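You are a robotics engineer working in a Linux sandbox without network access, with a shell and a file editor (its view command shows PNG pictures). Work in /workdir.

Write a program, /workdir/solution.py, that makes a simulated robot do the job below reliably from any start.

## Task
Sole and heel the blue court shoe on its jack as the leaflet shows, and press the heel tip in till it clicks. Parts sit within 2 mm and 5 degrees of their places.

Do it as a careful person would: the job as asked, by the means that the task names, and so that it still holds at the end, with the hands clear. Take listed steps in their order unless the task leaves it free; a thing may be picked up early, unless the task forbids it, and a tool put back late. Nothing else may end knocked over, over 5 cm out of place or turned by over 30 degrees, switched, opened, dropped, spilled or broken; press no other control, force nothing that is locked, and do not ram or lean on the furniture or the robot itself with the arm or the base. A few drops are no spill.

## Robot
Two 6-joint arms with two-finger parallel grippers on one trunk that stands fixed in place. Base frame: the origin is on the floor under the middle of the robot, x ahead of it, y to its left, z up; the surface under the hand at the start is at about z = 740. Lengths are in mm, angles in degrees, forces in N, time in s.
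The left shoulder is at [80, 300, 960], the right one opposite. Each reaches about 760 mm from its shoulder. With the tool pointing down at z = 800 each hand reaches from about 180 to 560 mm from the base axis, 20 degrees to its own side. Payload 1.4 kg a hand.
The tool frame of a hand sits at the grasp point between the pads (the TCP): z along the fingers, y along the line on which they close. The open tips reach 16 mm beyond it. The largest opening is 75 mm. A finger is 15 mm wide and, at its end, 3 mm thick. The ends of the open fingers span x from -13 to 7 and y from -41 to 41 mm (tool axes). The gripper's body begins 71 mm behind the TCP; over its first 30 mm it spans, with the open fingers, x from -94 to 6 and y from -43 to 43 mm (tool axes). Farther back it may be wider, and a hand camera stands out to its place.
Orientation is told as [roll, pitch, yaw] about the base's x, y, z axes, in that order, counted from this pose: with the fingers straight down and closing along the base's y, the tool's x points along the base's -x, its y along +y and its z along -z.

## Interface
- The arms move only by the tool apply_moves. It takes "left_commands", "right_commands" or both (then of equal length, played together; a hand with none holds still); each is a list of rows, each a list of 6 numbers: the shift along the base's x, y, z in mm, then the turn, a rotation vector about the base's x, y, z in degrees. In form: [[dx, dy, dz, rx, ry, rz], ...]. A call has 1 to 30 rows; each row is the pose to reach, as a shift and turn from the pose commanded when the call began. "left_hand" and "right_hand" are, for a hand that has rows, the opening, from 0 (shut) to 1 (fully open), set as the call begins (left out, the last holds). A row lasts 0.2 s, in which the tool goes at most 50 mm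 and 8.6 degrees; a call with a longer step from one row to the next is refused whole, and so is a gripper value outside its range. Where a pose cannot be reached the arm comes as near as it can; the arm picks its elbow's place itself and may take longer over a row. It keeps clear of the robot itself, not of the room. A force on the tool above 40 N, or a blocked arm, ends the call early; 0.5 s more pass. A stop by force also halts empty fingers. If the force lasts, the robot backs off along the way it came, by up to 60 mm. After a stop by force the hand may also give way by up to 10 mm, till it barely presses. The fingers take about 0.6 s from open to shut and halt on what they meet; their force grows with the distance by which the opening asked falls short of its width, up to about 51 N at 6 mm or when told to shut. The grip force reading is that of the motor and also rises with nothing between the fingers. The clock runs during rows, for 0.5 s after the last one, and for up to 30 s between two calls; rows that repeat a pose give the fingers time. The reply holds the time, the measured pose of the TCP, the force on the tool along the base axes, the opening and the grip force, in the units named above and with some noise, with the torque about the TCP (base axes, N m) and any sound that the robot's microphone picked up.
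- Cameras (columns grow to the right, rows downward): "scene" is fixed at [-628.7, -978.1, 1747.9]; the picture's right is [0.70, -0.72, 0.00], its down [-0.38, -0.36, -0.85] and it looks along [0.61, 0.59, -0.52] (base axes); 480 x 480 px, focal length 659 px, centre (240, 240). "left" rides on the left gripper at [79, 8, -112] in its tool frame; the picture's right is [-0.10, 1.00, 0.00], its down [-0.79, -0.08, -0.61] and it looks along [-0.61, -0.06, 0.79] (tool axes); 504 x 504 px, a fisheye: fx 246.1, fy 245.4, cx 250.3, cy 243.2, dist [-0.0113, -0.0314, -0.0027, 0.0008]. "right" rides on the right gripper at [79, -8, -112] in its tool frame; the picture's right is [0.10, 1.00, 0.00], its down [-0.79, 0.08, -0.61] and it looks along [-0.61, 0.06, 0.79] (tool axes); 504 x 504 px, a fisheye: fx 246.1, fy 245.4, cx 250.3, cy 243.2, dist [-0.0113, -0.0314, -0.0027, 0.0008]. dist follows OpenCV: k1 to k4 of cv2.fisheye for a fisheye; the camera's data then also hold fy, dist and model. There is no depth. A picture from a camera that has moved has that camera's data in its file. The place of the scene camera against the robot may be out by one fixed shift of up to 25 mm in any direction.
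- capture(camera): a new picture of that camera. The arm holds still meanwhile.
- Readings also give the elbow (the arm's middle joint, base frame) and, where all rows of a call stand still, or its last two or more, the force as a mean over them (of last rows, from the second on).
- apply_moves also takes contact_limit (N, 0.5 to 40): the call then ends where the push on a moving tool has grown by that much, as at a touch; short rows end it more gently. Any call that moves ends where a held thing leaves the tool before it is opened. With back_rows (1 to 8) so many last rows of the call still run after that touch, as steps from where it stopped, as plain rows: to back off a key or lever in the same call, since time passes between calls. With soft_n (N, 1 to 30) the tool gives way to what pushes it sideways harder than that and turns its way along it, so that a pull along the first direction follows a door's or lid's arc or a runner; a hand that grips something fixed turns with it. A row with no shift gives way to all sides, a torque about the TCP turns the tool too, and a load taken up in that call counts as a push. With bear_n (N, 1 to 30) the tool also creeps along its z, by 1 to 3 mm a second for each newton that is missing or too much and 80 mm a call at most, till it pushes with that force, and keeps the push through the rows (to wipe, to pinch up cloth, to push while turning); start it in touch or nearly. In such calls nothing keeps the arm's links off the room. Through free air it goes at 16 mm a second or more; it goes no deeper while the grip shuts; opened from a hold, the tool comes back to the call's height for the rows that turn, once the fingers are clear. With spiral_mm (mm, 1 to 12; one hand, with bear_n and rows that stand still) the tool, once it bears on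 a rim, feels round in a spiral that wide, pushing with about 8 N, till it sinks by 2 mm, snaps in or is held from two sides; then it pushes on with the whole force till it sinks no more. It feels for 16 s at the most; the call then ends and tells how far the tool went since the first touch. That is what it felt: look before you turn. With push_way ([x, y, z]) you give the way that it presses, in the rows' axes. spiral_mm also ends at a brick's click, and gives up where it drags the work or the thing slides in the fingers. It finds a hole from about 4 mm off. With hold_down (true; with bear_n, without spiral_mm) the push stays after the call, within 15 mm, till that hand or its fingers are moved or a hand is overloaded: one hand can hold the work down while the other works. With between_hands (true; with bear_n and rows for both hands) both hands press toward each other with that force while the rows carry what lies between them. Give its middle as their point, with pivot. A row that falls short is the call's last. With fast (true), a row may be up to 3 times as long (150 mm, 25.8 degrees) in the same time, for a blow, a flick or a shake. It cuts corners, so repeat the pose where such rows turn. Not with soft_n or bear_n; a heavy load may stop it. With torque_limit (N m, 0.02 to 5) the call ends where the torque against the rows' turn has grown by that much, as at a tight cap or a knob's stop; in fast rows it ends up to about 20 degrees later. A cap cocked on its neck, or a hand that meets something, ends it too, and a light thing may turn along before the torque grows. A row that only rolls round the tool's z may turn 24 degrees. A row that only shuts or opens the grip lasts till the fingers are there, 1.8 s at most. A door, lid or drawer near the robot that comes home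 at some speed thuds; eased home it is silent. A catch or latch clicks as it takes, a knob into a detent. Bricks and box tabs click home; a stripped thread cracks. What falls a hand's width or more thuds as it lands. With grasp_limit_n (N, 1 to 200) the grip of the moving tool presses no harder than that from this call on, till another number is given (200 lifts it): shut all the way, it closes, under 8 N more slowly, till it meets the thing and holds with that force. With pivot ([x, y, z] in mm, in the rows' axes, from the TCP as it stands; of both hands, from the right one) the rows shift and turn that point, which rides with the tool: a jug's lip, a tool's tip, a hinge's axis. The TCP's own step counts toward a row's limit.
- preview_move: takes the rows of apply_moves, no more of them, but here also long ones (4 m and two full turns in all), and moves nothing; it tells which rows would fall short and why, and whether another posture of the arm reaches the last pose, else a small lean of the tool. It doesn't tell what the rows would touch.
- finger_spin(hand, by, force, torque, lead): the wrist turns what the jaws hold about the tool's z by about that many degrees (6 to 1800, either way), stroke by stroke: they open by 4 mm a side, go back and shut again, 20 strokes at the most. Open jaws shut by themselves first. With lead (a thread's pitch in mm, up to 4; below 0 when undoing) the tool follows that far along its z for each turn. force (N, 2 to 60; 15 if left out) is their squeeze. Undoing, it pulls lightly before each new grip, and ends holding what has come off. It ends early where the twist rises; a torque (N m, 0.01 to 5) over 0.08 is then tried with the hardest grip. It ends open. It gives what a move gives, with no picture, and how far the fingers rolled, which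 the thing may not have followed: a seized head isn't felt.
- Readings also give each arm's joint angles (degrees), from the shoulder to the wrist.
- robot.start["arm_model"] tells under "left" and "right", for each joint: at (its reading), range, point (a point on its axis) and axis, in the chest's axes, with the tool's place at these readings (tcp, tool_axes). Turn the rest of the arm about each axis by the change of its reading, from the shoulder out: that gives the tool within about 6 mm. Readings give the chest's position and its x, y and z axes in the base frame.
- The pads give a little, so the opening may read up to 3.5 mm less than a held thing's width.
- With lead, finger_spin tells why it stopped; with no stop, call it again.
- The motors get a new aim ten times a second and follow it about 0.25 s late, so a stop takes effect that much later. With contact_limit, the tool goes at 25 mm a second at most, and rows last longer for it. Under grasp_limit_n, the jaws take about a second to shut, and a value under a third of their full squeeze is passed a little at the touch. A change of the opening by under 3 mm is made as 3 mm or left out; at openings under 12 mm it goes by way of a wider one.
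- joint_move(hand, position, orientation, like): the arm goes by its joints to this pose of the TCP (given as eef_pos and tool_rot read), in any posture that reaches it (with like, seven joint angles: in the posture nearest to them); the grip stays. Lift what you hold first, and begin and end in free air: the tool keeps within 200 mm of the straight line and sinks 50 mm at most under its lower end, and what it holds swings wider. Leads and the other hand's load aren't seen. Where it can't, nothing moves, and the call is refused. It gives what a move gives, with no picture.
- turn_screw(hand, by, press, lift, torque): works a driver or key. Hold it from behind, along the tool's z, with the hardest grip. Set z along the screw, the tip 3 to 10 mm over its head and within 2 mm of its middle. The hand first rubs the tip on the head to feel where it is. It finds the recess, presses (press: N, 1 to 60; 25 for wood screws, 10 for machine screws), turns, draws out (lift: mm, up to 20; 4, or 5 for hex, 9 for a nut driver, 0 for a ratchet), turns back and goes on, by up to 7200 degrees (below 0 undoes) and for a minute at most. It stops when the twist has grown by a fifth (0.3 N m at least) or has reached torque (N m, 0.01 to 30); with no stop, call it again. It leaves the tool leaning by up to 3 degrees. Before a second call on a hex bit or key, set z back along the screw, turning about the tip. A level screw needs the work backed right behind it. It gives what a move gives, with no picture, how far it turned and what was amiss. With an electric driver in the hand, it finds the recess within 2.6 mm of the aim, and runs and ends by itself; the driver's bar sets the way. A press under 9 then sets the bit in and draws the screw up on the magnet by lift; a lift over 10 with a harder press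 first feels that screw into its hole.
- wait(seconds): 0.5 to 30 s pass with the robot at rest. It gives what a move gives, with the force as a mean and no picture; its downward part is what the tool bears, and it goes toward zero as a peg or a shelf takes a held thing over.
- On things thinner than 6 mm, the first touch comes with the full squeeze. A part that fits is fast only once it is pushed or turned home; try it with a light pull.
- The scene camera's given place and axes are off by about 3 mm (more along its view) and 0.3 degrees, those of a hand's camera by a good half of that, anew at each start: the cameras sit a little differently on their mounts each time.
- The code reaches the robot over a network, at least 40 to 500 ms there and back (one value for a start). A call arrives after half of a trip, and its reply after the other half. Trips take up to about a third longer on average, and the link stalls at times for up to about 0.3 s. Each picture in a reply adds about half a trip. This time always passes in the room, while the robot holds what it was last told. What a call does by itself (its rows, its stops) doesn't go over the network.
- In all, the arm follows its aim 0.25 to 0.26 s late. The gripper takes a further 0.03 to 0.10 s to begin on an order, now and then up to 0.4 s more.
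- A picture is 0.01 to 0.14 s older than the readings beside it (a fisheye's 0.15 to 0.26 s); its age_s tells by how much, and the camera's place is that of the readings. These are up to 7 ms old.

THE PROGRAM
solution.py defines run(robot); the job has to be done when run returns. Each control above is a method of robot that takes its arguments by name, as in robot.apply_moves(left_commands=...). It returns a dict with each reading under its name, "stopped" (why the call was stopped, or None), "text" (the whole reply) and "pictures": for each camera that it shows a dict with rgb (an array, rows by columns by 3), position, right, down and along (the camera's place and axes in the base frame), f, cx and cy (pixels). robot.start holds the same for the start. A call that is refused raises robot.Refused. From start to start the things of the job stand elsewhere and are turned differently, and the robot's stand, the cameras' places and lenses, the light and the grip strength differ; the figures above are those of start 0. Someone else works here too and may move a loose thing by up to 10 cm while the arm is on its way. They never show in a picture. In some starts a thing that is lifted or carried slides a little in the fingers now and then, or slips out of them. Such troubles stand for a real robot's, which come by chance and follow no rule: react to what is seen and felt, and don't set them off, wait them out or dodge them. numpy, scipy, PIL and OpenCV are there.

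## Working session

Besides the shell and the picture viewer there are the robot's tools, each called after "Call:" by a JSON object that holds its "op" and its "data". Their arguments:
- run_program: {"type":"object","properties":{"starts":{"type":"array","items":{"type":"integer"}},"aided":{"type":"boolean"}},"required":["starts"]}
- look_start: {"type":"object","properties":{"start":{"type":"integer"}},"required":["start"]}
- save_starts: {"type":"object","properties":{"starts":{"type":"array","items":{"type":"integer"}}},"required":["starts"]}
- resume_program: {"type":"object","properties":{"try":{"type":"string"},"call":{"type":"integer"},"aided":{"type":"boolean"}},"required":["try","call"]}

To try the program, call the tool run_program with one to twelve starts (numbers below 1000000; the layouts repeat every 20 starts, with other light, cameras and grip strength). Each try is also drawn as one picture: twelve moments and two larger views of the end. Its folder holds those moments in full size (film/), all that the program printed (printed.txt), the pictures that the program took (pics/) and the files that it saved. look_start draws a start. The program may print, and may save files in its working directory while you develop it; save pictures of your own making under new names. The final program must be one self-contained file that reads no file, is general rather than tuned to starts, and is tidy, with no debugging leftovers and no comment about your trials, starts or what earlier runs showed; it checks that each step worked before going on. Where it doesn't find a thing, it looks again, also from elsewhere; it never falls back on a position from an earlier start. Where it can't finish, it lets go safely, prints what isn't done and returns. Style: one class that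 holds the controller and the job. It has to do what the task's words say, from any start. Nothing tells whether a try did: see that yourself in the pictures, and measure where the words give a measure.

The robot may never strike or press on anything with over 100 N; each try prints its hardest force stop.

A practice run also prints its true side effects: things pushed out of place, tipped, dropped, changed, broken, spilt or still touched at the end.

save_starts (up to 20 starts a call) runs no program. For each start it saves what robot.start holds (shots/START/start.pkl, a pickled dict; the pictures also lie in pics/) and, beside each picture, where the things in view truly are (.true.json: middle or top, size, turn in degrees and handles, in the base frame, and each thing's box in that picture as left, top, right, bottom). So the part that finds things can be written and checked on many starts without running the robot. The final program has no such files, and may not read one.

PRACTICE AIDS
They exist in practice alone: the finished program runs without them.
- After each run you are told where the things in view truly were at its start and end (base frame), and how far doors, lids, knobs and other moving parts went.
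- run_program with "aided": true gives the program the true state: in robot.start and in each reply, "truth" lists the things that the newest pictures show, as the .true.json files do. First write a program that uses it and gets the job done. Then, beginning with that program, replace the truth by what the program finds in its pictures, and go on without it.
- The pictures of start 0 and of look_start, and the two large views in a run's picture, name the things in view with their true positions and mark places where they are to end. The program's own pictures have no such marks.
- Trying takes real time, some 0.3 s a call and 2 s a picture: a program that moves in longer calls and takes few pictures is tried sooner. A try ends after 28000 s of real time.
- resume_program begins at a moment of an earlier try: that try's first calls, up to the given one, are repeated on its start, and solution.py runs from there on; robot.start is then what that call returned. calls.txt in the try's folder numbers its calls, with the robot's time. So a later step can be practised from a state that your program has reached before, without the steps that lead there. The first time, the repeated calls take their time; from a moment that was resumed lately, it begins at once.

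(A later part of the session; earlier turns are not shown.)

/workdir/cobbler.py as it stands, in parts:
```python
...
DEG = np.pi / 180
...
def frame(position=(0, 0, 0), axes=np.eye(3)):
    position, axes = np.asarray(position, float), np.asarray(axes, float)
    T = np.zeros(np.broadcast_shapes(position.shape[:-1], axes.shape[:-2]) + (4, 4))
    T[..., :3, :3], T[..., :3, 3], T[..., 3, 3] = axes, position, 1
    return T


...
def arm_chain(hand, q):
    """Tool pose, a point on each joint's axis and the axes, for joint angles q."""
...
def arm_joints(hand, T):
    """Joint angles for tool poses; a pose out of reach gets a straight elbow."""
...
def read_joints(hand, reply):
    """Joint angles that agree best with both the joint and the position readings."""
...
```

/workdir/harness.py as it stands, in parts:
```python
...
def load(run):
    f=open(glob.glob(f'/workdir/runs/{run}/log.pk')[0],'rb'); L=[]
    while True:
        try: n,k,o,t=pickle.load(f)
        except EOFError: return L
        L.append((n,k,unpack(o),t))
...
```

```bash
cd /workdir && cat build.py harness.py tracing.py replay.py devstate.py devview.py ds13.py mont.py; cat /tmp/t3.py; cat /tmp/t2.py; tail -9 src/b_a_tables.py
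```

```text
import glob
open('/workdir/cobbler.py','w').write(''.join(open(f).read() for f in sorted(glob.glob('/workdir/src/[a-z]_*.py'))))
"""dev only: logging proxy, fake robot, log loading"""
import os; os.environ['OMP_NUM_THREADS']='1'; os.environ['OPENBLAS_NUM_THREADS']='1'
import pickle,sys,time,glob,numpy as np,cv2
np.set_printoptions(suppress=True,precision=2,linewidth=200)
def pack(o):
    if 'pictures' not in o or not o['pictures']: return o
    return {**o,'pictures':{k:{**p,'rgb':cv2.imencode('.png',p['rgb'],[cv2.IMWRITE_PNG_COMPRESSION,1])[1]} for k,p in o['pictures'].items()}}
def unpack(o):
    if 'pictures' not in o or not o['pictures']: return o
    return {**o,'pictures':{k:{**p,'rgb':cv2.imdecode(p['rgb'],1)} for k,p in o['pictures'].items()}}
class Logged:
    def __init__(s,r):
        s.r=r; s.start=r.start; s.Refused=r.Refused; s.f=open('log.pk','wb'); s.n=0; s.tag=''; s.put('start',{},r.start)
    def put(s,n,k,o): pickle.dump((n,k,pack(o),s.tag),s.f); s.f.flush()
    def __getattr__(s,n):
        def f(**k):
            o=getattr(s.r,n)(**k); s.n+=1; s.put(n,k,o); return o
        return f
def load(run):
    f=open(glob.glob(f'/workdir/runs/{run}/log.pk')[0],'rb'); L=[]
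    while True:
        try: n,k,o,t=pickle.load(f)
        except EOFError: return L
        L.append((n,k,unpack(o),t))
class Fake:
    """ideal kinematic robot that checks rows"""
    class Refused(Exception): pass
    def __init__(s,n):
        import cobbler as c; s.c=c; s.start=pickle.load(open(f'/workdir/shots/{n}/start.pkl','rb')); s.o=dict(s.start); s.clock=0
        s.T={h:c.arm_chain(h,c.read_joints(h,s.start))[0] for h in c.SIDE}
        import json; s.truth=[t for k in ('scene','left','right') for t in json.load(open(f'/workdir/shots/{n}/pics/000_{k}.true.json'))['things']]; s.start['truth']=s.truth
    def apply_moves(s,**k):
        c=s.c; s.o=dict(s.o,pictures={})
        for h in c.SIDE:
            if h+'_commands' not in k: continue
            r=np.array(k[h+'_commands']); assert 1<=len(r)<=30; s.clock+=.2*len(r)+.7
            T=c.frame(s.T[h][:3,3]+r[:,:3],c.Rotation.from_rotvec(r[:,3:],degrees=True).as_matrix()@s.T[h][:3,:3]); A=np.r_[[s.T[h]],T]
            assert np.linalg.norm(np.diff(A[:,:3,3],axis=0),axis=1).max()<50 and np.linalg.norm(c.rotation_vector(A[1:]@c.inverse(A[:-1])),axis=1).max()<8.6
            s.T[h]=T[-1]; q=c.arm_joints(h,T); assert c.joint_room(q).min()>-2,q/c.DEG; g=-c.SIDE[h]
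            s.o[h+'_eef_pos']=T[-1,:3,3]; s.o[h+'_joint angles']=np.insert(q[-1]/c.DEG*[g,1,1,1,g,g]+[0,0,0,0,90,0],2,0)
            if h+'_hand' in k: s.o[h+'_opening']=75*k[h+'_hand']
        s.o['clock']=s.clock; return s.o
    def wait(s,seconds): s.clock+=seconds; return s.o
    def capture(s,camera): s.clock+=1; return {'pictures':{camera:s.start['pictures'][camera]},'truth':s.truth}
"""dev only: a Cobbler that logs what it does to trace.txt and pickles estimates"""
from replay import *
import traceback
def f(a,d=1): return '['+' '.join(('%.'+str(d)+'f')%x for x in np.ravel(a))+']'
class Traced(Cobbler):
    def __init__(s,r):
        super().__init__(r); s.out=open('trace.txt','w'); s.est=open('est.pk','wb'); s.cur=None; s.t0=time.time(); s.tr={}
    def say(s,*a): print(s.robot.n,*a,file=s.out,flush=True)
    def __getstate__(s): return {k:v for k,v in vars(s).items() if k not in('robot','out','est')}
    def checkpoint(s): pickle.dump(s.__getstate__(),open(f'state{s.robot.n}.pk','wb')); s.say('checkpoint')
    def status(s):
        k=s.cur
        if k not in s.poses: return ''
        if k in s.holder_of:
            h=s.holder_of[k]; T=inverse(s.grip)@inverse(s.poses[k]) if hasattr(s,'grip') else np.eye(4); o='inhand %s %s'%(f(carry(T,13*Z)-13*Z),f(rotation_vector(T)))
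        else: o='at %s t%.1f h%.1f'%(f(carry(s.pose(k),MESH[k].middle)),tilt(s.pose(k)),heading(s.pose(k)))
        if k in GUIDES and np.abs(s.offsets(k)[:,:2]).max()<25: o+=' off %s r%s'%(f(s.offsets(k)),f(rotation_vector(inverse(s.pose('shoe'))@s.pose(k))))
        return o
    def look(s,hand,loose=None):
        t=time.process_time(); F=super().look(hand,loose)
        s.say(' look',hand[0],' '.join('%s%s %.2f/%d'%(k[:3],'' if v.good else '!',v.quality,v.points) for k,v in F.items() if v.points>12 or k==loose),'|',s.status(),'%.1fs'%(time.process_time()-t))
        v=s.views[-1]; pickle.dump((s.robot.n,hand,v.pose,{k:s.pose(k) for k in [*s.poses,*SIDE]},v.balls,dict(s.opening),dict(s.q),dict(s.lag),s.state.copy(),s.cur),s.est); s.est.flush()
        return F
    def note(s,o):
        super().note(o); x=[l for l in o['text'].split('\n') if not l.startswith(('clock','left','right','chest'))]
        if o['stopped'] or x: s.say('  REPLY',o['stopped'],x)
    def glide(s,hand,goal,hop=8):
        super().glide(hand,goal,hop); s.say('  glide',hand[0],f(s.pose(hand)[:3,3]-goal[:3,3]),'b',f(s.bias[hand]/DEG,2))
    def slide(s,hand,goal,step=6):
        a=s.pose(hand); r=super().slide(hand,goal,step); s.say('  slide',hand[0],f(goal[:3,3]-a[:3,3]),'miss',f(s.pose(hand)[:3,3]-goal[:3,3]),'F',f(s.reply[hand+'_wrist_force'])); return r
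    def travel(s,hand,goal,opening=None):
        t=time.process_time(); r=super().travel(hand,goal,opening); s.say(' travel',hand[0],f(goal[:3,3],0),r,'%.1fs'%(time.process_time()-t)); return r
    def set_fingers(s,hand,o):
        super().set_fingers(hand,o); s.say(' fingers',hand[0],'%.1f ->'%o,s.opening[hand],s.reply[hand+'_finger_force'])
    def detect(s,views,name,*a):
        t=time.process_time(); r=super().detect(views,name,*a); s.say(' detect',name,r and 'score %.2f q %.2f at %s t%.0f h%.0f'%(r.score,r.quality,f(carry(r.pose,MESH[name].middle),0),tilt(r.pose),heading(r.pose)),'%.1fs'%(time.process_time()-t)); return r
    def pick(s,name,hand,grip,width):
        s.grip=grip; s.say('PICK',name,hand,'way',f(grip[:3,2],2),'close',f(grip[:3,1],2),'width %.1f'%width); return super().pick(name,hand,grip,width)
    def fit(s,name): s.say('FIT',name); return super().fit(name)
    def mount(s,name): s.cur=name; s.checkpoint(); s.say('MOUNT',name,'clock',s.reply['clock'],'real %.0f'%(time.time()-s.t0)); return super().mount(name)
def guarded(c,job):
    try: job()
    except Exception: t=traceback.format_exc(); c.say(t); print(t[-300:])
    c.say('END clock',c.reply['clock'],'real %.0f'%(time.time()-c.t0))
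"""dev only: feed a log to the estimator"""
from harness import *
from cobbler import *
import cobbler as cb
from mont import mont
NAMES={'steel shank':'shank','leather sole':'sole','cork filler':'cork','rubber tread':'tread','block heel':'heel','heel plate':'plate','heel tip':'tip','unsoled court shoe':'shoe'}
def truths(o): return {NAMES.get(t['name'],t['name']):t for t in o.get('truth',[])}
def steps(L,c):
    """yields (i,hand,picture,truth,tag) for captures, keeps c's readings and aims"""
    for i,(n,k,o,t) in enumerate(L):
        if n=='apply_moves':
            for h in SIDE:
                if h+'_commands' in k:
                    r=np.array(k[h+'_commands'][-1]); T=arm_chain(h,c.aim[h])[0]
                    c.aim[h]=arm_joints(h,frame(T[:3,3]+r[:3],Rotation.from_rotvec(r[3:],degrees=True).as_matrix()@T[:3,:3]))
        if 'left_eef_pos' in o and n!='start': c.note(o)
        if n in('capture','start'):
            for h,p in o['pictures'].items():
                if h!='scene': yield i,h,p,truths(o),t
def overlay(view,rgb,items,size=None,n=400,g=.7):
    """items: (name,mesh,pose); crop round the first one; upright"""
    E=[outline(view,*it) for it in items]; u=E[0].pixels if len(E[0].pixels) else np.array([[250,150.]])
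    m=(u.min(0)+u.max(0))/2; s=size or max(np.ptp(u,axis=0).max()*1.25,60); k=n/s
    A=np.array([[-k,0,n/2+k*m[0]],[0,-k,n/2+k*m[1]]]); im=cv2.warpAffine((255*(rgb/255.)**g).astype(np.uint8),A,(n,n),flags=cv2.INTER_CUBIC)
    for e,col in zip(E,[(255,0,0),(0,255,0),(0,255,255),(255,0,255),(255,255,0)]*3):
        for x,y in (e.pixels@A[:,:2].T+A[:,2]+.5).astype(int):
            if 0<=x<n and 0<=y<n: im[y,x:x+1+(k>3)]=col
    return im
import sys; sys.path.insert(0,'/workdir')
from tracing import *
def restore(run,n=None):
    fs=sorted(glob.glob(f'/workdir/runs/{run}/state*.pk'),key=lambda p:int(p.split('state')[-1][:-3]))
    p=fs[-1] if n is None else f'/workdir/runs/{run}/state{n}.pk'
    c=Cobbler.__new__(Cobbler); c.__dict__.update(pickle.load(open(p,'rb'))); return c
import sys; sys.path.insert(0,'/workdir')
from tracing import *
def ests(run):
    f=open(f'/workdir/runs/{run}/est.pk','rb'); E={}
    while True:
        try: e=pickle.load(f); E[e[0]]=e
        except EOFError: return E
def seg(im,view,P,col,k):
    P=np.array(P,float); P=np.concatenate([np.linspace(a,b,8) for a,b in zip(P,P[1:])]); u=project(view,carry(inverse(view.pose),P))
    cv2.polylines(im,[((u+.5)*k-.5).round().astype(np.int32)],False,col,1)
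def box(im,view,T,b,col,k):
    x0,x1,y0,y1,z0,z1=b
    for z in (z0,z1): seg(im,view,carry(T,[(x0,y0,z),(x1,y0,z),(x1,y1,z),(x0,y1,z),(x0,y0,z)]),col,k)
    for x in (x0,x1):
        for y in (y0,y1): seg(im,view,carry(T,[(x,y,z0),(x,y,z1)]),col,k)
"""dev only: close and far views of the tip from run 013"""
from replay import *
S13=(20,21,22,23,24,28,29,31,34,35,36,38)
def data(s):
    d,T,V=pickle.load(open(f'/workdir/v/d13_{s}.pk','rb')); c=Cobbler.__new__(Cobbler); c.__dict__.update(d); c.poses.pop('tip',None)
    off=(carry(c.pose('cork'),MESH['cork'].middle)-T['cork']['centre'])*[1,1,0]; views={}
    for n,tag,p,e in V:
        p=dict(p,rgb=cv2.imdecode(p['rgb'],1)); v=prepare(p); v.rgb=p['rgb']; c.opening=e[5]; c.stage(v,'right',e[3]['right']); views.setdefault(tag,[]).append(v)
    views['']=views[''][-4:]
    return c,T,off,views
def truepose(t,off): return t['centre']+off,t['tilt'],(t['yaw'])%360-180
import cv2,numpy as np
def mont(ims,out,cols,scale=1,labels=None):
    ims=[cv2.imread(f) if isinstance(f,str) else np.ascontiguousarray(f[...,::-1]) for f in ims]
    ims=[cv2.resize(i,None,fx=scale,fy=scale,interpolation=cv2.INTER_CUBIC if scale>1 else cv2.INTER_AREA) for i in ims]
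    w=max(i.shape[1] for i in ims);h=max(i.shape[0] for i in ims)
    rows=(len(ims)+cols-1)//cols
    M=np.zeros((h*rows,w*cols,3),np.uint8)
    for k,i in enumerate(ims):
        if labels is not None: cv2.putText(i,str(labels[k]),(3,16),0,.55,(0,255,255),2)
        M[(k//cols)*h:(k//cols)*h+i.shape[0],(k%cols)*w:(k%cols)*w+i.shape[1]]=i
    cv2.imwrite(out,M)
import sys; sys.path.insert(0,'/workdir')
from ds13 import *
rng=np.random.default_rng(int(sys.argv[2])); ims=[]
for s in S13:
    c,T,off,V=data(s); p,tl,yaw=truepose(T['tip'],off); views=eval(sys.argv[1]); t=time.process_time()
    F=anneal(views,'tip',p*[1,1,0]+[0,0,752]+rng.normal(size=3)*3,frame(axes=Rotation.random(4000,random_state=rng).as_matrix()),rng); t1=time.process_time()-t
    R=[]
    for sc,P in F[:4]:
        f=weigh(views,'tip',P); R.append((f.score,f.merit,sc,f))
    k=max(range(len(R)),key=lambda k:R[k][1]); f=R[k][3]
    print(s,'%.1f %.1f'%(t1,time.process_time()-t),'true',tl,yaw,'| k',k,'d',carry(f.pose,MESH['tip'].middle)-p,'t%.0f'%tilt(f.pose),'h%.0f'%(np.arctan2(f.pose[1,0],f.pose[0,0])/DEG),' '.join('%.2f/%.0f/%.2f'%r[:3] for r in R))
    ims+=[overlay(v,v.rgb,[('tip',MESH['tip'],f.pose)],size=100,n=150,g=.55) for v in V['tip']]
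mont(ims,'v/a.png',10)
import sys; sys.path.insert(0,'/workdir')
from replay import *
ims=[];lab=[];DS={}
for s in (0,1,2,3,4,8,11,12,14,16,17,18):
    L=load(f'011_start{s}'); c=Cobbler(Record(start=L[0][2])); tr={}
    for l in L: tr.update(truths(l[2]))
    out=[]; V=[]
    for i,h,p,_,tag in steps(L,c):
        v=prepare(p); v.rgb=p['rgb']; v.h=h; v.tag=tag; v.q=c.q[h]; v.lag=c.lag[h]; v.p=p
        if i==0: f=c.observe(v,h,h); continue
        c.stage(v,h)
        if 'shoe' not in c.poses:
            best=c.detect([v],'shoe',np.array([450,20,865.]),(170,200),[-12,-6,0,6,12]); out.append('shoe %.2f'%best.quality)
            if best.quality<.7: continue
            T=frame([*best.pose[:2,3],SEAT_HEIGHT])@turn(Z,heading(best.pose)); c.put('shoe',T,doubt_about('shoe',T,[30,30,.01],[.01,.01,3]))
            c.absorb(lambda:c.relation(c.eye(h),'shoe'),inverse(v.pose)@best.pose,np.linalg.inv(doubt_about('shoe',T,2,1)))
            c.fixtures['leaflet']=frame([T[0,3]+31,T[1,3],TABLE])@turn(Y,31)
        for k in list(c.poses):
            if np.linalg.norm(carry(c.pose(k),MESH[k].middle)-v.pose[:3,3])<330: c.observe(v,h,k)
        V.append(v); S=c.pose('shoe')
        todo={'board':['cork','tread','plate','heel','holder','tip'],'rest':['sole','shank'],'tip':['tip']}.get(tag,[])
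        for k in todo:
            if k in c.poses and k!='tip': continue
            if k=='tip' and tag=='tip' and any(l[3]=='tip' and l[0]=='capture' for l in L[i+1:]): continue
            if k=='tip' and tag=='board' and sum(x.tag=='board' for x in V)<3: continue
            m,r,hd={'cork':([-160,-105,-84],(60,60),1),'tread':([-30,-105,-84],(60,60),1),'plate':([-95,-195,-84],(60,60),1),'holder':([-170,-195,-87],(60,60),1),
              'heel':([-80,-200,-84],(170,130),0),'tip':([-80,-200,-90],(170,130),0),'sole':([-95,140,-62],(80,70),1),'shank':([-65,210,-64],(80,70),1)}[k]
            t0=time.time(); old=c.poses.pop(k,None); c.stage(v,h); vs=[v]
            if k in('tip','heel','plate'):
                vs=[x for x in V if x.tag in('board','tip')][-4:]
                pass
            for x in vs: x.solids.update({j:carry(inverse(x.pose)@c.pose(j),MESH[j].triangles) for j in c.poses}); x.solids.pop(k,None)
            f=c.detect(vs,k,carry(S,m),r,np.arange(-16,17,4 if k in('sole','shank') else 8) if hd else None)
            if f is None: out.append(k+' none'); continue
            out+=['%s %.2f/%.2f/%.1fs'%(k,f.quality,f.score,time.time()-t0)]*int(k in('tip','heel') or f.score<.7)
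            if f.score>.55: c.put(k,f.pose,doubt_about(k,f.pose,3,4)); c.observe(v,h,k)
            elif old is not None: c.poses[k]=old
    print(s,' '.join(out)); S=c.pose('shoe'); G=frame([*tr['shoe']['centre'][:2],SEAT_HEIGHT])@frame([90.7,0,0])@inverse(S); out=[]
    for k in PARTS:
        if k in c.poses and k in tr and k in('heel','tip','plate'):
            T=G@c.pose(k); P=MESH[k].triangles.reshape(-1,3); m=(P.min(0)+P.max(0))/2
            out.append('%s %s y%.0f t%.0f/%d'%(k,np.round(carry(T,m)-tr[k]['centre']).astype(int),(np.degrees(np.arctan2(T[1,0],T[0,0]))-tr[k]['yaw'])%360-180,tilt(T),tr[k]['tilt']))
    print('    ',' '.join(out))
    DS[s]=([(v.p,v.pose,v.h,v.q,v.lag) for v in V],{k:c.pose(k) for k in c.poses},tr)
    if 'tip' in c.poses:
        for v in sorted(V,key=lambda v:-outline(v,'tip',MESH['tip'],c.pose('tip')).weight.sum())[:2]: ims.append(overlay(v,v.rgb,[('tip',MESH['tip'],c.pose('tip'))],n=250)); lab.append(s)
mont(ims,'v/a.png',6,1,lab); pickle.dump(DS,open('v/ds11.pkl','wb'))
    (-199.1, -5.1), (-196.1, -10.8), (-190, -16), (-181.5, -19.6), (-171.4, -22.8), (-161.3, -25.2), (-151.4, -26.9),
    (-142.5, -28.3), (-136.5, -26.7), (-131.9, -21.5), (-130.1, -14.6), (-130.2, -4.7), (-130.2, 7.3),
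    (-130.3, 17.1), (-133.5, 24.3), (-137.5, 28.3), (-143.5, 30.2), (-153.5, 29.7), (-164.5, 29.2), (-174.6, 27.6),
    (-185, 25.4), (-192.9, 21.9), (-199, 14.4), (-199.2, 4.3)])
TREAD = np.array([
    (-202.3, -4), (-200.5, -10.4), (-194.4, -17), (-186.2, -21.9), (-176.1, -25.5), (-165, -26.8), (-153, -27.3),
    (-144, -27.8), (-137.3, -25.9), (-132.1, -21.6), (-129.5, -14.4), (-129.7, -4.1), (-129.6, 7.9), (-130.5, 19),
    (-134.5, 24.8), (-138.5, 28), (-144.3, 30), (-153, 30.7), (-165, 31.5), (-176.3, 31.5), (-186.8, 28.8),
    (-195.9, 24), (-202.1, 15.8), (-202.2, 5.8)])
```

View /workdir/start0/pics/000_scene.png

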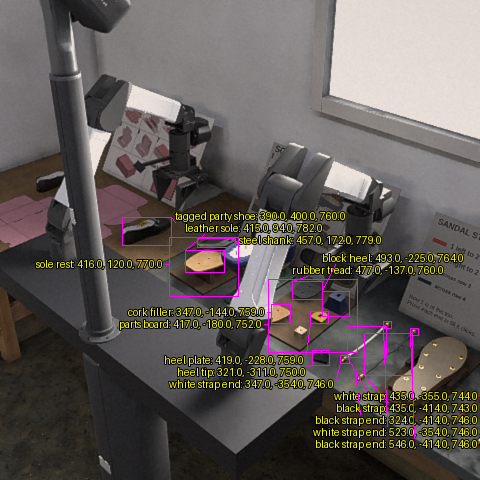

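```bash
cd /workdir && ls runs runs/012_start17 | head -80; cat solution.py; sed -n 1,140p runs/012_start17/trace.txt | cut -c1-210
```

```text
runs:
002_start1
003_start3
004_start17
005_start17
006_start17
007_start17
008_start17
009_start0
009_start12
009_start4
010_start0
010_start12
011_start0
011_start1
011_start11
011_start12
011_start14
011_start16
011_start17
011_start18
011_start2
011_start3
011_start4
011_start8
012_start0
012_start12
012_start17
012_start4
013_start20
013_start21
013_start22
013_start23
013_start24
013_start28
013_start29
013_start31
013_start34
013_start35
013_start36
013_start38
014_start0
014_start1
014_start17
014_start2

runs/012_start17:
calls.txt
est.pk
film
film.png
log.pk
pics
printed.txt
solution.py
state133.pk
state245.pk
state32.pk
state94.pk
trace.txt
import sys; sys.path.insert(0,'/workdir')
from tracing import *
def run(robot):
    c=Traced(Logged(robot)); S=int(os.getcwd().split('start')[-1]); rng=np.random.default_rng(S); R=[]
    def job():
        del c.fixtures['anything']
        hand='right'
        if S==17:
            # stiffness and stops: press shut fingers on the bench
            for T in (frame([400,-335,760])@DOWN,frame([400,-335,760])@turn(Y,-35)@DOWN):
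                c.robot.tag='go'; c.send(hand,[arm_joints(hand,frame([0,0,70])@T)]*2,0)
                c.robot.tag='press'
                for d in (40,20,10,0,-10,-20,-30,-40,-50,-40,-30,-20,-10,0,20,40):
                    if not c.send(hand,[arm_joints(hand,frame([0,0,d])@T)]*3): c.say('stopped',d); break
                    c.say(d,f(c.reply['right_eef_pos']),f(c.reply['right_tool_rot']),f(c.reply['right_wrist_force']),f(c.reply['right_ft_torque'],2))
                    if abs(c.reply['right_wrist_force'][2])>31 and d<0: break
                c.robot.tag='go'; c.send(hand,[arm_joints(hand,frame([0,0,40])@T)]*2,0)
            def raw(rows,**k):
                o=c.robot.apply_moves(right_commands=rows,**k); c.say(rows[-1],k,f(o['right_eef_pos']),f(o['right_tool_rot']),f(o['right_wrist_force']),o['stopped'],o['text'][:0],[l for l in o['text'].split('\n') if not l.startswith(('clock','left','right','chest'))])
            c.robot.tag='raw'; z=lambda d:[0,0,d,0,0,0]
            raw([z(0)]*2); raw([z(-30),z(-60),z(-90)],contact_limit=10); raw([z(0)]*2); raw([z(20)]*2); raw([z(20)]*2); raw([z(-20)]*2)
            raw([z(0)]*10,bear_n=20,push_way=[0,0,-1]); raw([z(0)]*2); raw([z(30)]*2)
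            raw([z(-30),z(-60),z(-90),z(-120),z(-150)]); raw([z(0)]*2); raw([z(30)]*2); raw([z(30)]*2); raw([z(-30)]*2)
            return
        T={0:frame([470,-150,930])@turn(Y,-10)@DOWN,1:frame([540,-100,950])@turn(Y,-35)@DOWN,2:frame([420,-300,830])@turn(Y,-5)@DOWN}[S]
        q0=arm_joints(hand,T); c.send(hand,[q0]*2)
        for name,hop,shares in (('A',8,(.7,.35,.1,0,0)),('B',8,(.5,0,0)),('C',8,(0,0)),('D',14,(.5,0,0)),('E',5,(0,0)),('F',8,(.8,.6,.4,.2,0,0,0))):
            for k in range(12):
                goal=frame(rng.normal(size=3)*.5)@T
                q,top=(arm_joints(hand,frame(Z*lift)@goal) for lift in (0,hop))
                side=np.where(np.abs(top-q)>.25*DEG,np.sign(top-q),-1); top=q+side*np.maximum(np.abs(top-q),.25*DEG)
                c.send(hand,[top+side*FRICTION*1.2]*2+[q+(top-q)*s-side*FRICTION for s in shares])
                R.append((name,(c.q[hand]-q)/DEG,arm_chain(hand,c.q[hand])[0][:3,3]-goal[:3,3]))
            r=R[-12:]; c.say(name,'q sd',f(np.std([x[1] for x in r],0),2),'mean',f(np.mean([x[1] for x in r],0),2),'tcp sd',f(np.std([x[2] for x in r],0),2),'mean',f(np.mean([x[2] for x in r],0)))
    guarded(c,job)
1  travel l [415 85 990] True 0.0s
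2  look l  |  0.0s
2  detect shoe score 0.81 q 0.82 at [428 14 871] t1 h2 0.7s
3  travel l [451 84 1007] True 0.0s
4  look l sho 0.86/277 |  0.1s
5  travel l [449 74 948] True 0.0s
6  look l sho 0.83/332 |  0.1s
7  travel l [446 6 946] True 0.0s
8  look l sho 0.84/327 |  0.1s
9  travel l [456 226 855] True 0.0s
10  look l  |  0.0s
10  detect sole score 0.95 q 0.98 at [402 164 782] t0 h-6 0.2s
10  detect shank score 0.85 q 0.85 at [450 238 779] t0 h-6 0.3s
11  travel l [413 154 886] True 0.0s
12  look l sho 0.88/148 sol 0.96/314 sha 0.82/124 |  0.1s
13  travel l [469 193 873] True 0.0s
14  look l sho 0.84/164 sol 0.83/259 sha 0.92/200 |  0.1s
15  travel l [416 201 859] True 0.0s
16  look l sol 0.85/274 sha 0.97/177 |  0.1s
17  travel l [340 300 970] True 0.0s
18  travel r [454 -49 986] True 0.0s
19  look r sho 0.88/283 |  0.2s
20  travel r [468 -20 911] True 0.0s
21  look r sho 0.90/359 |  0.1s
22  travel r [430 9 954] True 0.0s
23  look r sho 0.87/345 |  0.1s
24  travel r [444 -124 861] True 0.0s
25  look r sho 0.85/196 |  0.1s
25  detect cork score 0.91 q 0.98 at [354 -93 759] t1 h1 0.0s
25  detect tread score 0.69 q 0.78 at [484 -91 760] t1 h1 0.3s
25  detect plate score 0.85 q 0.90 at [423 -180 760] t2 h2 0.2s
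25  detect holder score 0.77 q 0.86 at [345 -184 750] t3 h1 0.1s
25  detect heel score 0.79 q 0.90 at [499 -178 763] t1 h2 0.6s
26  travel r [371 -124 835] True 0.0s
27  look r sho 0.80/59 hee 0.96/34 tre 0.81/19 cor 0.97/141 pla 0.83/79 hol 0.85/48 |  0.2s
28  travel r [472 -181 852] True 0.0s
29  look r sho 0.78/179 hee 0.92/121 tre 0.75/103 cor 0.88/106 pla 0.86/102 hol 0.87/45 |  0.3s
29  detect tip score 0.51 q 0.58 at [529 -261 744] t18 h150 1.4s
30  travel r [428 -179 843] True 0.0s
31  look r sho 0.85/239 hee 0.89/92 tre 0.78/96 cor 0.87/107 pla 0.81/95 hol 0.88/51 |  0.2s
31  detect tip score 0.42 q 0.45 at [526 -259 752] t24 h144 1.6s
32  travel r [340 -300 970] True 0.0s
32 checkpoint
32 MOUNT shank clock 50.6 real 70
33  travel r [340 -300 970] True 0.0s
33 PICK shank left way [0.34 0.00 -0.94] close [0.00 1.00 0.00] width 23.9
34  travel l [474 235 820] True 0.0s
35  look l sho 0.67/104 sol 0.89/201 sha 0.94/191 | at [450.0 237.5 779.1] t0.0 h-6.4 0.1s
36   glide l [-2.5 -1.5 -2.3] b [0.03 -0.29 -0.02 -0.28 0.08 0.01]
37  look l sho 0.68/77 sol 0.93/186 sha 0.92/193 | at [450.0 237.5 779.1] t0.0 h-6.4 0.1s
38   glide l [-0.7 -0.2 -1.2] b [0.04 -0.27 -0.23 0.00 0.04 0.00]
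39  look l sho 0.68/68 sol 0.94/180 sha 0.90/192 | at [450.0 237.5 779.1] t0.0 h-6.4 0.1s
40  fingers l 34.9 -> 35.0 0.0
41   glide l [-0.1 -0.5 1.2] b [0.04 -0.23 -0.16 -0.12 -0.01 0.04]
42   glide l [0.9 0.1 2.1] b [0.02 -0.09 -0.25 0.02 -0.05 0.04]
43   glide l [1.3 0.5 2.0] b [-0.01 -0.05 -0.13 -0.10 -0.06 0.04]
44   glide l [0.4 1.5 1.4] b [-0.05 0.06 -0.21 -0.02 -0.06 0.04]
45   glide l [0.5 -1.1 1.6] b [-0.03 0.12 -0.14 -0.09 -0.06 0.00]
46   glide l [1.0 -0.2 1.5] b [-0.02 0.15 -0.06 -0.14 -0.06 -0.03]
47   glide l [0.7 -0.7 1.5] b [-0.00 0.27 -0.15 0.00 -0.07 -0.00]
48   glide l [0.5 -0.7 1.3] b [0.03 0.36 -0.22 0.10 -0.04 0.06]
49   glide l [-1.9 0.2 0.5] b [0.03 0.44 -0.29 0.03 -0.08 0.02]
50  look l sho 0.60/57 sol 0.91/208 sha 0.89/189 | at [450.0 237.5 779.1] t0.0 h-6.4 0.1s
51  fingers l 0.0 -> 22.4 50.4
52   slide l [0.0 0.0 35.0] miss [-0.4 0.9 -2.8] F [-0.2 -0.3 -2.0]
53  look l sho 0.70/84 sol 0.91/206 sha 0.84/165 | inhand [1.4 0.0 -1.4] [0.3 0.2 -0.2] 0.1s
53 FIT shank
54  travel l [482 27 927] True 0.6s
55  look l sho 0.83/193 sol 0.80/113 tre 0.78/85 cor 0.91/18 sha 0.76/165 | inhand [1.4 0.0 -1.4] [0.4 0.2 -0.3] off [2.9 1.8 72.2 2.6 1.7 70.9] r[-0.2 -0.8 0.1] 0.4s
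56   glide l [-2.7 0.3 -2.7] b [-0.04 0.04 -0.45 -0.13 0.23 0.02]
57  travel r [462 -52 874] True 0.0s
58  look l sho 0.83/184 sol 0.78/132 tre 0.81/93 cor 0.89/19 sha 0.83/165 | inhand [1.5 0.0 -1.4] [0.3 0.3 -0.2] off [-2.2 1.5 50.5 -2.1 1.2 51.1] r[0.5 0.4 0.0] 0.2s
59  look r sho 0.90/337 tre 0.80/77 cor 0.97/111 hol 0.82/37 sha 0.88/178 | inhand [1.5 0.0 -1.4] [0.1 0.3 -0.1] off [-2.2 1.5 50.5 -2.0 1.2 51.1] r[0.4 0.4 0.1] 0.2s
60   slide l [2.1 -1.3 -1.9] miss [-0.2 -0.4 -1.3] F [-1.6 1.0 -1.2]
61  look l sho 0.83/183 sol 0.71/125 tre 0.83/94 cor 0.90/18 pla 0.87/42 sha 0.83/165 | inhand [1.5 0.0 -1.4] [0.1 0.3 -0.1] off [-0.2 -0.6 47.6 -0.2 -0.3 47.6] r[-0.2 0.0 -0.1] 0.2s
62  look r sho 0.90/322 tre 0.84/77 cor 0.97/111 hol 0.82/37 sha 0.86/178 | inhand [1.5 0.0 -1.4] [0.1 0.3 -0.2] off [-0.2 -0.7 47.6 -0.2 -0.3 47.7] r[-0.2 0.0 -0.2] 0.2s
63   glide l [-1.4 -1.5 -2.8] b [-0.01 -0.01 -0.66 0.06 0.08 -0.04]
64   glide l [-0.7 -1.7 -2.6] b [0.04 -0.10 -0.69 0.16 0.03 -0.01]
65   glide l [-0.5 -0.6 -0.9] b [0.06 -0.20 -0.56 0.06 0.01 0.02]
66   glide l [-0.7 -0.3 -1.8] b [0.08 -0.16 -0.76 0.23 0.03 0.05]
67   glide l [-0.3 -0.5 -3.1] b [0.10 -0.38 -0.56 0.09 0.00 0.08]
68   glide l [0.1 0.2 -3.5] b [0.10 -0.62 -0.35 -0.03 0.01 0.07]
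69   glide l [-0.7 1.3 -3.0] b [0.06 -0.61 -0.61 0.13 -0.02 0.04]
70   glide l [-0.9 1.4 -0.8] b [0.04 -0.58 -0.70 0.12 -0.02 0.00]
71   glide l [0.5 0.3 0.9] b [0.02 -0.51 -0.77 0.22 -0.05 -0.07]
72  look l sho 0.82/182 sol 0.69/122 tre 0.84/95 cor 0.88/15 pla 0.87/40 sha 0.83/165 | inhand [1.4 0.0 -1.4] [0.1 0.5 -0.3] off [0.6 0.0 45.4 0.4 0.5 44.7] r[-0.1 -0.4 -0.3] 0.2s
73  look r sho 0.88/317 tre 0.85/74 cor 0.97/111 hol 0.82/37 sha 0.85/178 | inhand [1.5 0.0 -1.4] [0.2 0.5 -0.4] off [0.7 -0.0 45.5 0.4 0.5 44.7] r[0.1 -0.5 -0.3] 0.2s
74   slide l [-0.5 -0.2 -8.4] miss [0.1 0.5 -0.8] F [0.7 -1.4 0.4]
75  look l sho 0.80/210 sol 0.77/128 tre 0.83/93 cor 0.87/13 pla 0.87/40 sha 0.83/158 | inhand [1.4 0.0 -1.4] [0.2 0.5 -0.3] off [-0.2 0.2 35.9 -0.2 0.4 36.0] r[-0.1 0.1 -0.1] 0.2s
76  look r sho 0.87/287 tre 0.84/74 cor 0.97/111 hol 0.79/37 sha 0.82/167 | inhand [1.3 0.0 -1.3] [0.1 0.5 -0.3] off [-0.3 0.2 35.9 -0.2 0.4 36.0] r[-0.1 0.1 -0.1] 0.3s
77   slide l [0.2 -0.3 -20.2] miss [-0.6 -0.1 0.3] F [1.6 -0.6 1.0]
78  look l sho 0.79/231 sol 0.72/129 hee 0.92/70 tre 0.81/82 pla 0.86/33 sha 0.80/146 | inhand [1.3 0.0 -1.3] [0.0 0.5 -0.2] off [-0.4 0.6 15.9 -0.4 0.2 16.0] r[-0.1 0.0 0.2] 0.4s
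79  look r sho 0.88/227 tre 0.87/74 cor 0.97/112 hol 0.82/37 sha 0.77/156 | inhand [1.3 0.0 -1.3] [0.0 0.5 -0.2] off [-0.4 0.5 15.9 -0.3 0.2 16.0] r[-0.0 0.1 0.2] 0.3s
80   glide l [0.1 -0.9 3.1] b [0.01 -0.44 -0.67 0.15 -0.03 0.01]
81   glide l [-0.4 -0.2 0.9] b [0.03 -0.26 -0.95 0.38 0.00 0.04]
82  look l sho 0.80/237 sol 0.79/129 hee 0.90/71 tre 0.83/77 pla 0.85/31 sha 0.79/148 | inhand [1.3 0.0 -1.3] [-0.0 0.5 -0.3] off [-0.2 -0.1 12.2 -0.4 -0.1 11.6] r[-0.3 -0.4 0.1] 0.4s
83  look r sho 0.89/219 tre 0.86/74 cor 0.97/112 hol 0.82/37 sha 0.85/151 | inhand [1.3 0.0 -1.3] [0.0 0.5 -0.3] off [-0.2 -0.1 12.2 -0.4 -0.2 11.6] r[-0.2 -0.4 0.1] 0.2s
84   slide l [0.3 0.1 -8.3] miss [-0.6 -1.2 0.4] F [-3.0 1.5 0.4]
85  look l sho 0.72/252 sol 0.81/131 hee 0.93/71 tre 0.79/71 pla 0.85/29 sha 0.80/144 | inhand [1.4 0.0 -1.2] [-0.1 0.6 -0.2] off [0.0 -0.5 4.5 -0.0 -0.6 4.3] r[-0.2 -0.1 0.1] 0.4s
86  look r sho 0.91/230 tre 0.81/73 cor 0.97/112 hol 0.82/37 sha 0.84/137 | inhand [1.4 -0.1 -1.1] [0.0 0.6 -0.3] off [-0.1 -0.4 4.7 -0.1 -0.5 4.4] r[-0.0 -0.1 0.1] 0.2s
87   slide l [0.1 0.4 -6.6] miss [0.9 -0.1 3.0] F [-0.7 -0.3 1.2]
88  look l sho 0.76/268 sol 0.67/132 hee 0.92/72 tre 0.75/66 pla 0.84/28 sha 0.74/135 | inhand [1.4 -0.0 -1.1] [-0.1 0.7 -0.2] off [0.6 -0.5 1.3 0.5 -0.7 1.0] r[-0.3 -0.2 0.1] 0.3s
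89  look r sho 0.92/259 tre 0.82/73 cor 0.97/112 hol 0.82/37 sha 0.77/129 | inhand [1.4 -0.1 -1.0] [-0.0 0.7 -0.2] off [0.5 -0.5 1.3 0.4 -0.6 1.0] r[-0.2 -0.2 0.1] 0.3s
90  fingers l 32.4 -> 32.3 0.0
91   slide l [0.0 0.0 40.0] miss [1.4 -0.7 10.0] F [-0.1 0.0 -0.6]
92  look l sho 0.83/268 sol 0.77/115 tre 0.84/95 cor 0.89/16 pla 0.89/40 sha 0.78/167 | at [460.2 26.2 863.6] t1.0 h1.4 off [0.6 0.0 0.6 0.4 -0.2 -0.0] r[-0.9 -0.4 0.4] 0.4s
93  look r sho 0.91/298 tre 0.83/73 cor 0.97/112 hol 0.83/37 sha 0.79/180 | at [460.1 26.2 863.7] t0.3 h1.2 off [0.4 0.1 0.7 0.3 -0.2 0.2] r[-0.2 -0.3 0.2] 0.3s
94   slide l [0.0 0.0 25.0] miss [1.0 0.0 8.5] F [-3.6 1.9 -1.7]
94 checkpoint
94 MOUNT cork clock 144.3 real 231
95  travel l [340 300 970] True 0.0s
95 PICK cork right way [0.17 -0.01 -0.98] close [0.05 1.00 0.00] width 58.0
96  travel r [368 -92 817] True 0.3s
97  look r sho 0.75/44 hee 0.86/23 tre 0.79/89 pla 0.83/54 hol 0.87/55 cor 0.88/147 | at [354.7 -92.9 758.8] t0.1 h1.0 0.2s
98   glide r [-1.9 -2.1 -2.8] b [0.19 -0.35 -0.31 0.03 0.24 0.21]
99  look r sho 0.65/14 hee 0.89/14 tre 0.79/49 pla 0.77/34 hol 0.89/60 cor 0.86/152 | at [354.7 -92.8 758.8] t0.1 h1.1 0.2s
100   glide r [0.5 0.5 0.3] b [0.14 -0.39 -0.20 -0.04 0.14 0.19]
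101  look r tre 0.73/43 pla 0.77/31 hol 0.87/63 cor 0.87/155 | at [354.7 -92.8 758.8] t0.1 h1.1 0.1s
102  fingers r 69.0 -> 69.2 0.0
103   glide r [-0.7 0.7 -0.4] b [0.09 -0.38 -0.25 -0.02 0.11 0.11]
104  look r sol 0.76/26 tre 0.64/23 pla 0.74/25 hol 0.89/65 cor 0.85/156 | at [354.7 -92.8 758.8] t0.1 h1.1 0.1s
105  fingers r 0.0 -> 56.6 49.9
106   slide r [0.0 0.0 35.0] miss [2.9 1.0 4.5] F [0.0 -0.3 -0.3]
107  look r sho 0.52/45 hee 0.81/15 tre 0.76/89 pla 0.83/76 hol 0.87/56 cor 0.82/148 | inhand [1.0 -0.3 0.8] [1.1 0.2 0.6] 0.3s
107 FIT cork
108  travel r [361 27 933] True 0.1s
109  look r sho 0.75/146 sha 0.69/41 cor 0.73/148 | inhand [1.0 -0.3 0.8] [1.1 0.1 0.6] off [-1.5 -0.7 39.2 -1.5 -0.9 39.3] r[0.2 -0.1 -0.4] 0.3s
110   glide r [-0.0 -1.0 -2.4] b [-0.07 -0.20 -0.25 0.03 -0.23 0.15]
111  travel l [398 112 900] True 0.0s
112  look l sho 0.83/160 sol 0.96/183 sha 0.82/89 cor 0.85/75 | inhand [1.0 -0.3 0.7] [1.2 0.1 0.6] off [-0.9 -1.2 19.6 -0.9 -1.1 19.5] r[-0.4 0.2 0.2] 0.2s
113  look r sho 0.76/144 sol 0.89/218 sha 0.65/56 cor 0.81/148 | inhand [0.9 -0.4 0.8] [1.2 0.0 0.6] off [-0.9 -1.5 19.4 -0.9 -1.4 19.2] r[-0.5 0.2 0.2] 0.3s
114   slide r [0.8 1.3 -1.0] miss [-0.8 0.7 1.9] F [1.8 1.9 -0.1]
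115  look l sho 0.84/159 sol 0.96/182 sha 0.81/88 cor 0.83/76 | inhand [0.9 -0.4 0.9] [1.2 0.1 0.6] off [-1.0 1.1 20.2 -1.0 0.9 20.2] r[0.5 -0.0 -0.3] 0.2s
116  look r sho 0.74/142 sol 0.87/218 sha 0.59/54 cor 0.78/149 | inhand [0.8 -0.4 0.9] [1.2 0.0 0.6] off [-0.9 1.0 20.3 -0.9 0.9 20.3] r[0.5 -0.0 -0.3] 0.3s
117   glide r [0.6 -0.5 0.7] b [-0.04 -0.19 -0.29 0.03 -0.12 0.09]
118   glide r [0.4 -1.5 -1.7] b [0.03 -0.20 -0.39 0.08 -0.07 0.13]
119   glide r [0.7 0.1 0.3] b [0.07 -0.26 -0.28 0.01 -0.02 0.13]
120   glide r [-0.2 0.6 0.2] b [0.05 -0.32 -0.17 -0.07 -0.01 0.10]
121  look l sho 0.85/152 sol 0.96/182 sha 0.85/81 cor 0.83/75 | inhand [0.8 -0.4 0.9] [1.2 0.0 0.7] off [-0.3 0.5 14.1 -0.3 0.5 14.1] r[0.0 0.1 -0.0] 0.2s
122  look r sho 0.75/139 sol 0.91/221 sha 0.72/63 cor 0.77/150 | inhand [0.8 -0.4 0.9] [1.2 0.0 0.7] off [-0.4 0.2 13.9 -0.4 0.3 13.8] r[-0.0 0.1 0.0] 0.3s
```

View /workdir/runs/012_start17/film.png

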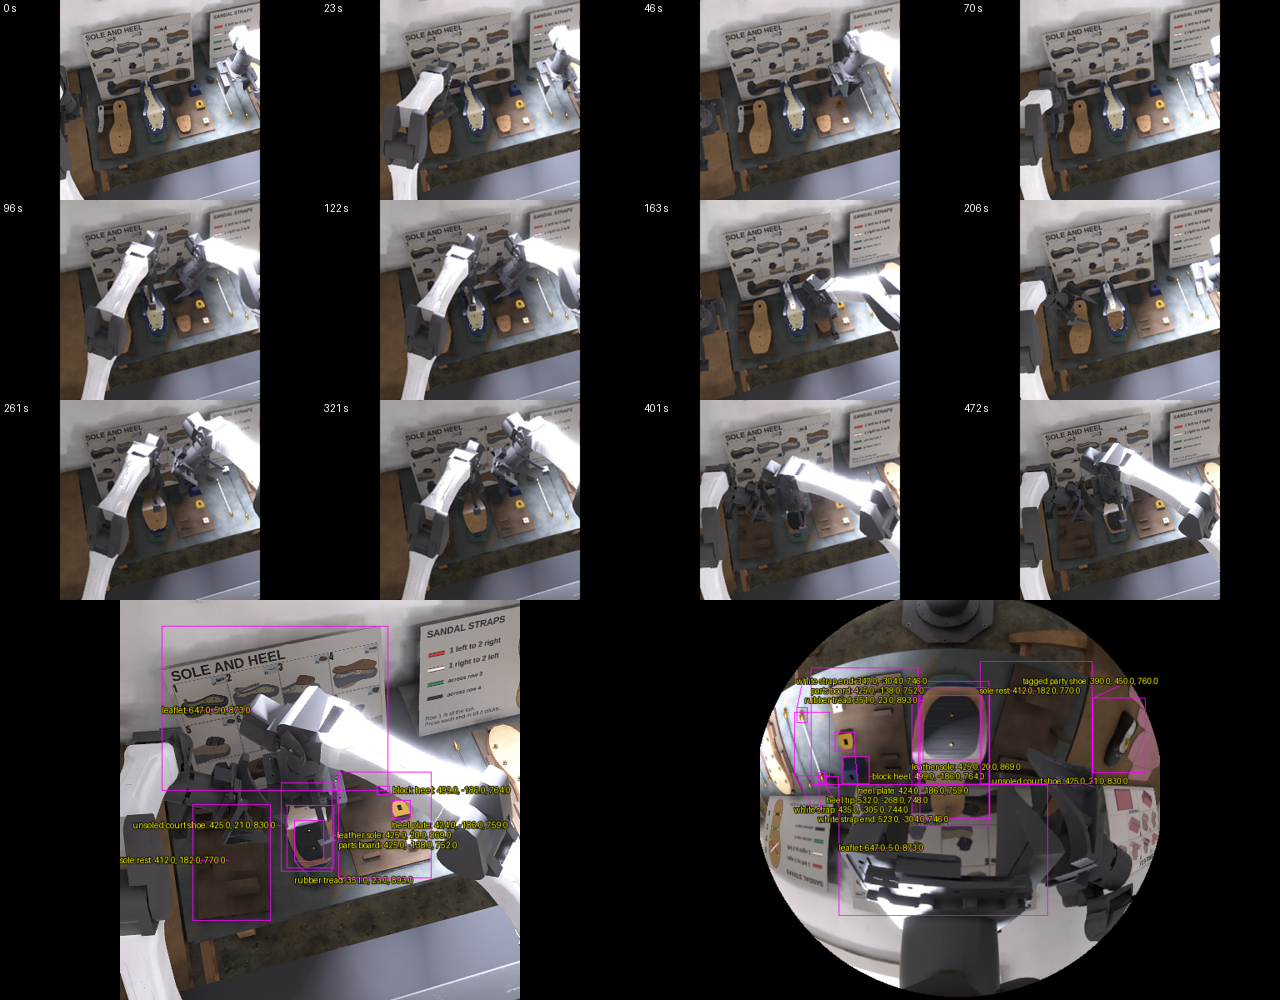

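```bash
cd /workdir && python3 - <<'E'
import json,glob
for s in range(20):
    T={}
    for k in ('scene','left','right'):
        for t in json.load(open(f'shots/{s}/pics/000_{k}.true.json'))['things']: T[t['name']]=t
    sh=T.get('unsoled court shoe'); c=sh['centre'] if sh else None
    o=[]
    for n in ('block heel','heel tip'):
        t=T.get(n)
        o.append(f"{n[-4:]} {[round(t['centre'][i]-(c[i] if i<2 else 0)) for i in range(3)]} y{t.get('yaw')} t{t.get('tilt')}" if t and c else f'{n} -')
    print(s,c,*o)
print([ (n,t['centre'],t['size']) for n,t in T.items()])
E
```

```text
0 None block heel - heel tip -
1 None block heel - heel tip -
2 None block heel - heel tip -
3 [425.0, -79.0, 830.0] heel [58, -277, 756] y-128.0 t0  tip [-75, -188, 757] y152.0 t35
4 [525.0, 71.0, 830.0] heel [-126, -286, 756] y-2.0 t0  tip [32, -302, 748] y-108.0 t34
5 None block heel - heel tip -
6 [525.0, 71.0, 830.0] heel [-62, -277, 756] y54.0 t0  tip [35, -284, 748] y70.0 t34
7 None block heel - heel tip -
8 None block heel - heel tip -
9 [425.0, 121.0, 830.0] heel [-58, -272, 756] y-99.0 t0  tip [-100, -182, 757] y8.0 t36
10 None block heel - heel tip -
11 None block heel - heel tip -
12 None block heel - heel tip -
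13 None block heel - heel tip -
14 [425.0, 121.0, 830.0] heel [10, -279, 756] y84.0 t0  tip [-65, -228, 750] y121.0 t12
15 [475.0, 121.0, 830.0] heel [53, -192, 764] y-179.0 t0  tip [-13, -275, 748] y99.0 t34
16 None block heel - heel tip -
17 None block heel - heel tip -
18 None block heel - heel tip -
19 None block heel - heel tip -Traceback (most recent call last):
  File "<stdin>", line 12, in <module>
KeyError: 'size'
```

```bash
cd /workdir && cat devmoves.py; cat > /tmp/k.py <<'E'
import sys; sys.path.insert(0,'/workdir')
from replay import *
L=load('014_start17'); h='right'; aim=read_joints(h,L[0][2]); R=[]
for n,k,o,t in L[1:]:
    if t=='raw': break
    r=np.array(k[h+'_commands'][-1]); T=arm_chain(h,aim)[0]
    aim=arm_joints(h,frame(T[:3,3]+r[:3],Rotation.from_rotvec(r[3:],degrees=True).as_matrix()@T[:3,:3]))
    q=read_joints(h,o); T,p,a=arm_chain(h,q); F=np.array(o[h+'_wrist_force']); M=np.array(o[h+'_ft_torque'])
    tau=np.cross(a,(T[:3,3]-p)/1000)@F+a@M
    if o['stopped']: aim=q; continue
    if t=='press': print((aim-q)/DEG,tau,F); R.append((aim-q,tau))
D,Tq=map(np.array,zip(*R)); print([-np.polyfit(D[:,j],Tq[:,j],1)[0].round(1) for j in range(6)])
print(L[3][2]['text']); print(L[3][2].keys())
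E
python3 /tmp/k.py | tail -42
```

```text
import sys; sys.path.insert(0,'/workdir')
from replay import *
def moves(run):
    L=load(run); o=L[0][2]; q={h:read_joints(h,o) for h in SIDE}; aim=dict(q); out=[]
    for i,(n,k,o,t) in enumerate(L):
        if n!='apply_moves': continue
        for h in SIDE:
            if h+'_commands' in k:
                r=np.array(k[h+'_commands']); T=arm_chain(h,aim[h])[0]
                A=arm_joints(h,frame(T[:3,3]+r[:,:3],Rotation.from_rotvec(r[:,3:],degrees=True).as_matrix()@T[:3,:3])); aim[h]=A[-1]
                q1=read_joints(h,o); out.append((i,h,A,q[h],q1,np.r_[o[h+'_wrist_force'],o[h+'_ft_torque']],o)); q[h]=q1
    return out
[-0.19  0.83  0.14 -0.33 -0.31 -0.21] [ 0.09 -1.21 -0.79 -0.03 -0.03  0.05] [0.8 0.3 3.3]
[-0.21  2.18  0.34 -1.92 -0.3  -0.21] [ 0.07 -2.5  -0.83  0.61  0.03  0.01] [-1.   0.3  8.4]
[-0.22  3.54  0.56 -3.54 -0.29 -0.21] [ 0.22 -3.5  -0.7   1.28 -0.05  0.07] [-2.8  1.  12.8]
[-0.2   4.63  1.22 -5.74 -0.31 -0.21] [ 0.47 -5.39 -1.68  1.46 -0.15  0.07] [-2.3  1.6 18.4]
[-0.17  5.75  1.79 -7.9  -0.32 -0.2 ] [ 0.17 -7.5  -2.91  1.5   0.02  0.  ] [-1.5  0.6 24.2]
[-0.21  4.21  1.88 -6.46 -0.3  -0.21] [ 0.62 -5.91 -2.42  1.11 -0.19  0.06] [-0.6  1.8 18.9]
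[-0.22  2.75  1.8  -4.91 -0.29 -0.21] [ 0.28 -4.96 -2.64  0.43 -0.04  0.  ] [ 1.5  0.6 14.7]
[-0.2   1.4   1.55 -3.21 -0.2  -0.21] [ 0.27 -3.29 -1.98  0.12 -0.13  0.06] [1.8 0.7 9.4]
[-0.2   0.15  1.19 -1.48 -0.21 -0.21] [-0.28 -1.99 -1.84 -0.51  0.19 -0.04] [ 3.  -1.1  4.3]
[-0.19 -1.    0.55 -0.09 -0.21 -0.21] [-0.08 -0.13 -0.44 -0.32  0.08 -0.03] [ 1.2 -0.4 -0.4]
[-0.18 -0.71 -0.2   0.01 -0.21 -0.2 ] [ 0.16  0.49  0.58  0.23 -0.05 -0.01] [-1.1  0.5 -0.9]
[-0.17 -0.67 -0.56  0.34 -0.22 -0.2 ] [-0.13  0.69  0.48 -0.    0.05 -0.  ] [-0.5 -0.3 -2. ]
[ 0.09  0.32  0.36 -0.35  0.03  0.27] [ 0.23 -0.02  0.09  0.07 -0.13  0.04] [-0.3  0.7  0.3]
[-0.01  0.36  0.36 -0.45  0.03  0.17] [-0.14 -0.28 -0.35 -0.15  0.04 -0.02] [ 0.4 -0.5  0.7]
[ 0.11  0.47  0.41 -0.54  0.02  0.27] [-0.05 -0.47 -0.4  -0.17 -0.01  0.01] [ 0.2 -0.2  1.4]
[ 0.08  0.46  0.38 -0.72  0.03  0.27] [ 0.   -0.76 -0.65 -0.28 -0.01 -0.02] [ 0.4 -0.1  2.2]
[ 0.11  0.95  0.28 -0.91  0.02  0.27] [-0.05 -2.03 -0.2  -0.02 -0.01  0.02] [-3.7  0.3  8.8]
[ 0.09  3.37  0.02 -2.77  0.13  0.27] [-0.21 -4.78  0.39  0.36 -0.01  0.02] [-11.4   0.6  22.6]
[np.float64(35.7), np.float64(69.9), np.float64(85.3), np.float64(11.4), np.float64(-4.5), np.float64(1.9)]
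clock: 4.1
left_eef_pos: [398.8, 303.3, 885.9]
left_tool_rot: [0.4, -0.4, 0.0]
left_wrist_force: [-0.2, 0.0, -0.5]
left_mean force: [-0.26, 0.16, 0.04]
left_ft_torque: [0.0, -0.02, -0.03]
left_opening: 74.9
left_finger_force: 0.1
left_joint angles: [-0.3, 26.7, 0.0, 93.0, 59.9, 90.4, -0.3]
left_elbow: [198.0, 301.1, 1196.0]
right_eef_pos: [402.1, -334.7, 784.0]
right_tool_rot: [-0.3, -0.4, 0.0]
right_wrist_force: [1.0, 0.9, 0.4]
right_mean force: [0.06, 0.39, 1.03]
right_ft_torque: [-0.01, 0.02, -0.01]
right_opening: 0.0
right_finger_force: 37.5
right_joint angles: [-5.0, 37.3, 0.0, 101.7, 40.5, 90.3, -5.0]
right_elbow: [239.0, -315.9, 1169.9]
right joints allow a turn about the tool's z of: [130.0, -110.0]
chest position: [-0.1, -0.0, 959.9]
chest axes: [[1.0, 0.0, 0.0], [0.0, 1.0, 0.0], [0.0, 0.0, 1.0]]
dict_keys(['stopped', 'text', 'clock', 'left_eef_pos', 'left_tool_rot', 'left_wrist_force', 'left_mean force', 'left_ft_torque', 'left_opening', 'left_finger_force', 'left_joint angles', 'left_elbow', 'right_eef_pos', 'right_tool_rot', 'right_wrist_force', 'right_mean force', 'right_ft_torque', 'right_opening', 'right_finger_force', 'right_joint angles', 'right_elbow', "right joints allow a turn about the tool's z of", 'chest position', 'chest axes', 'truth', 'pictures'])
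```

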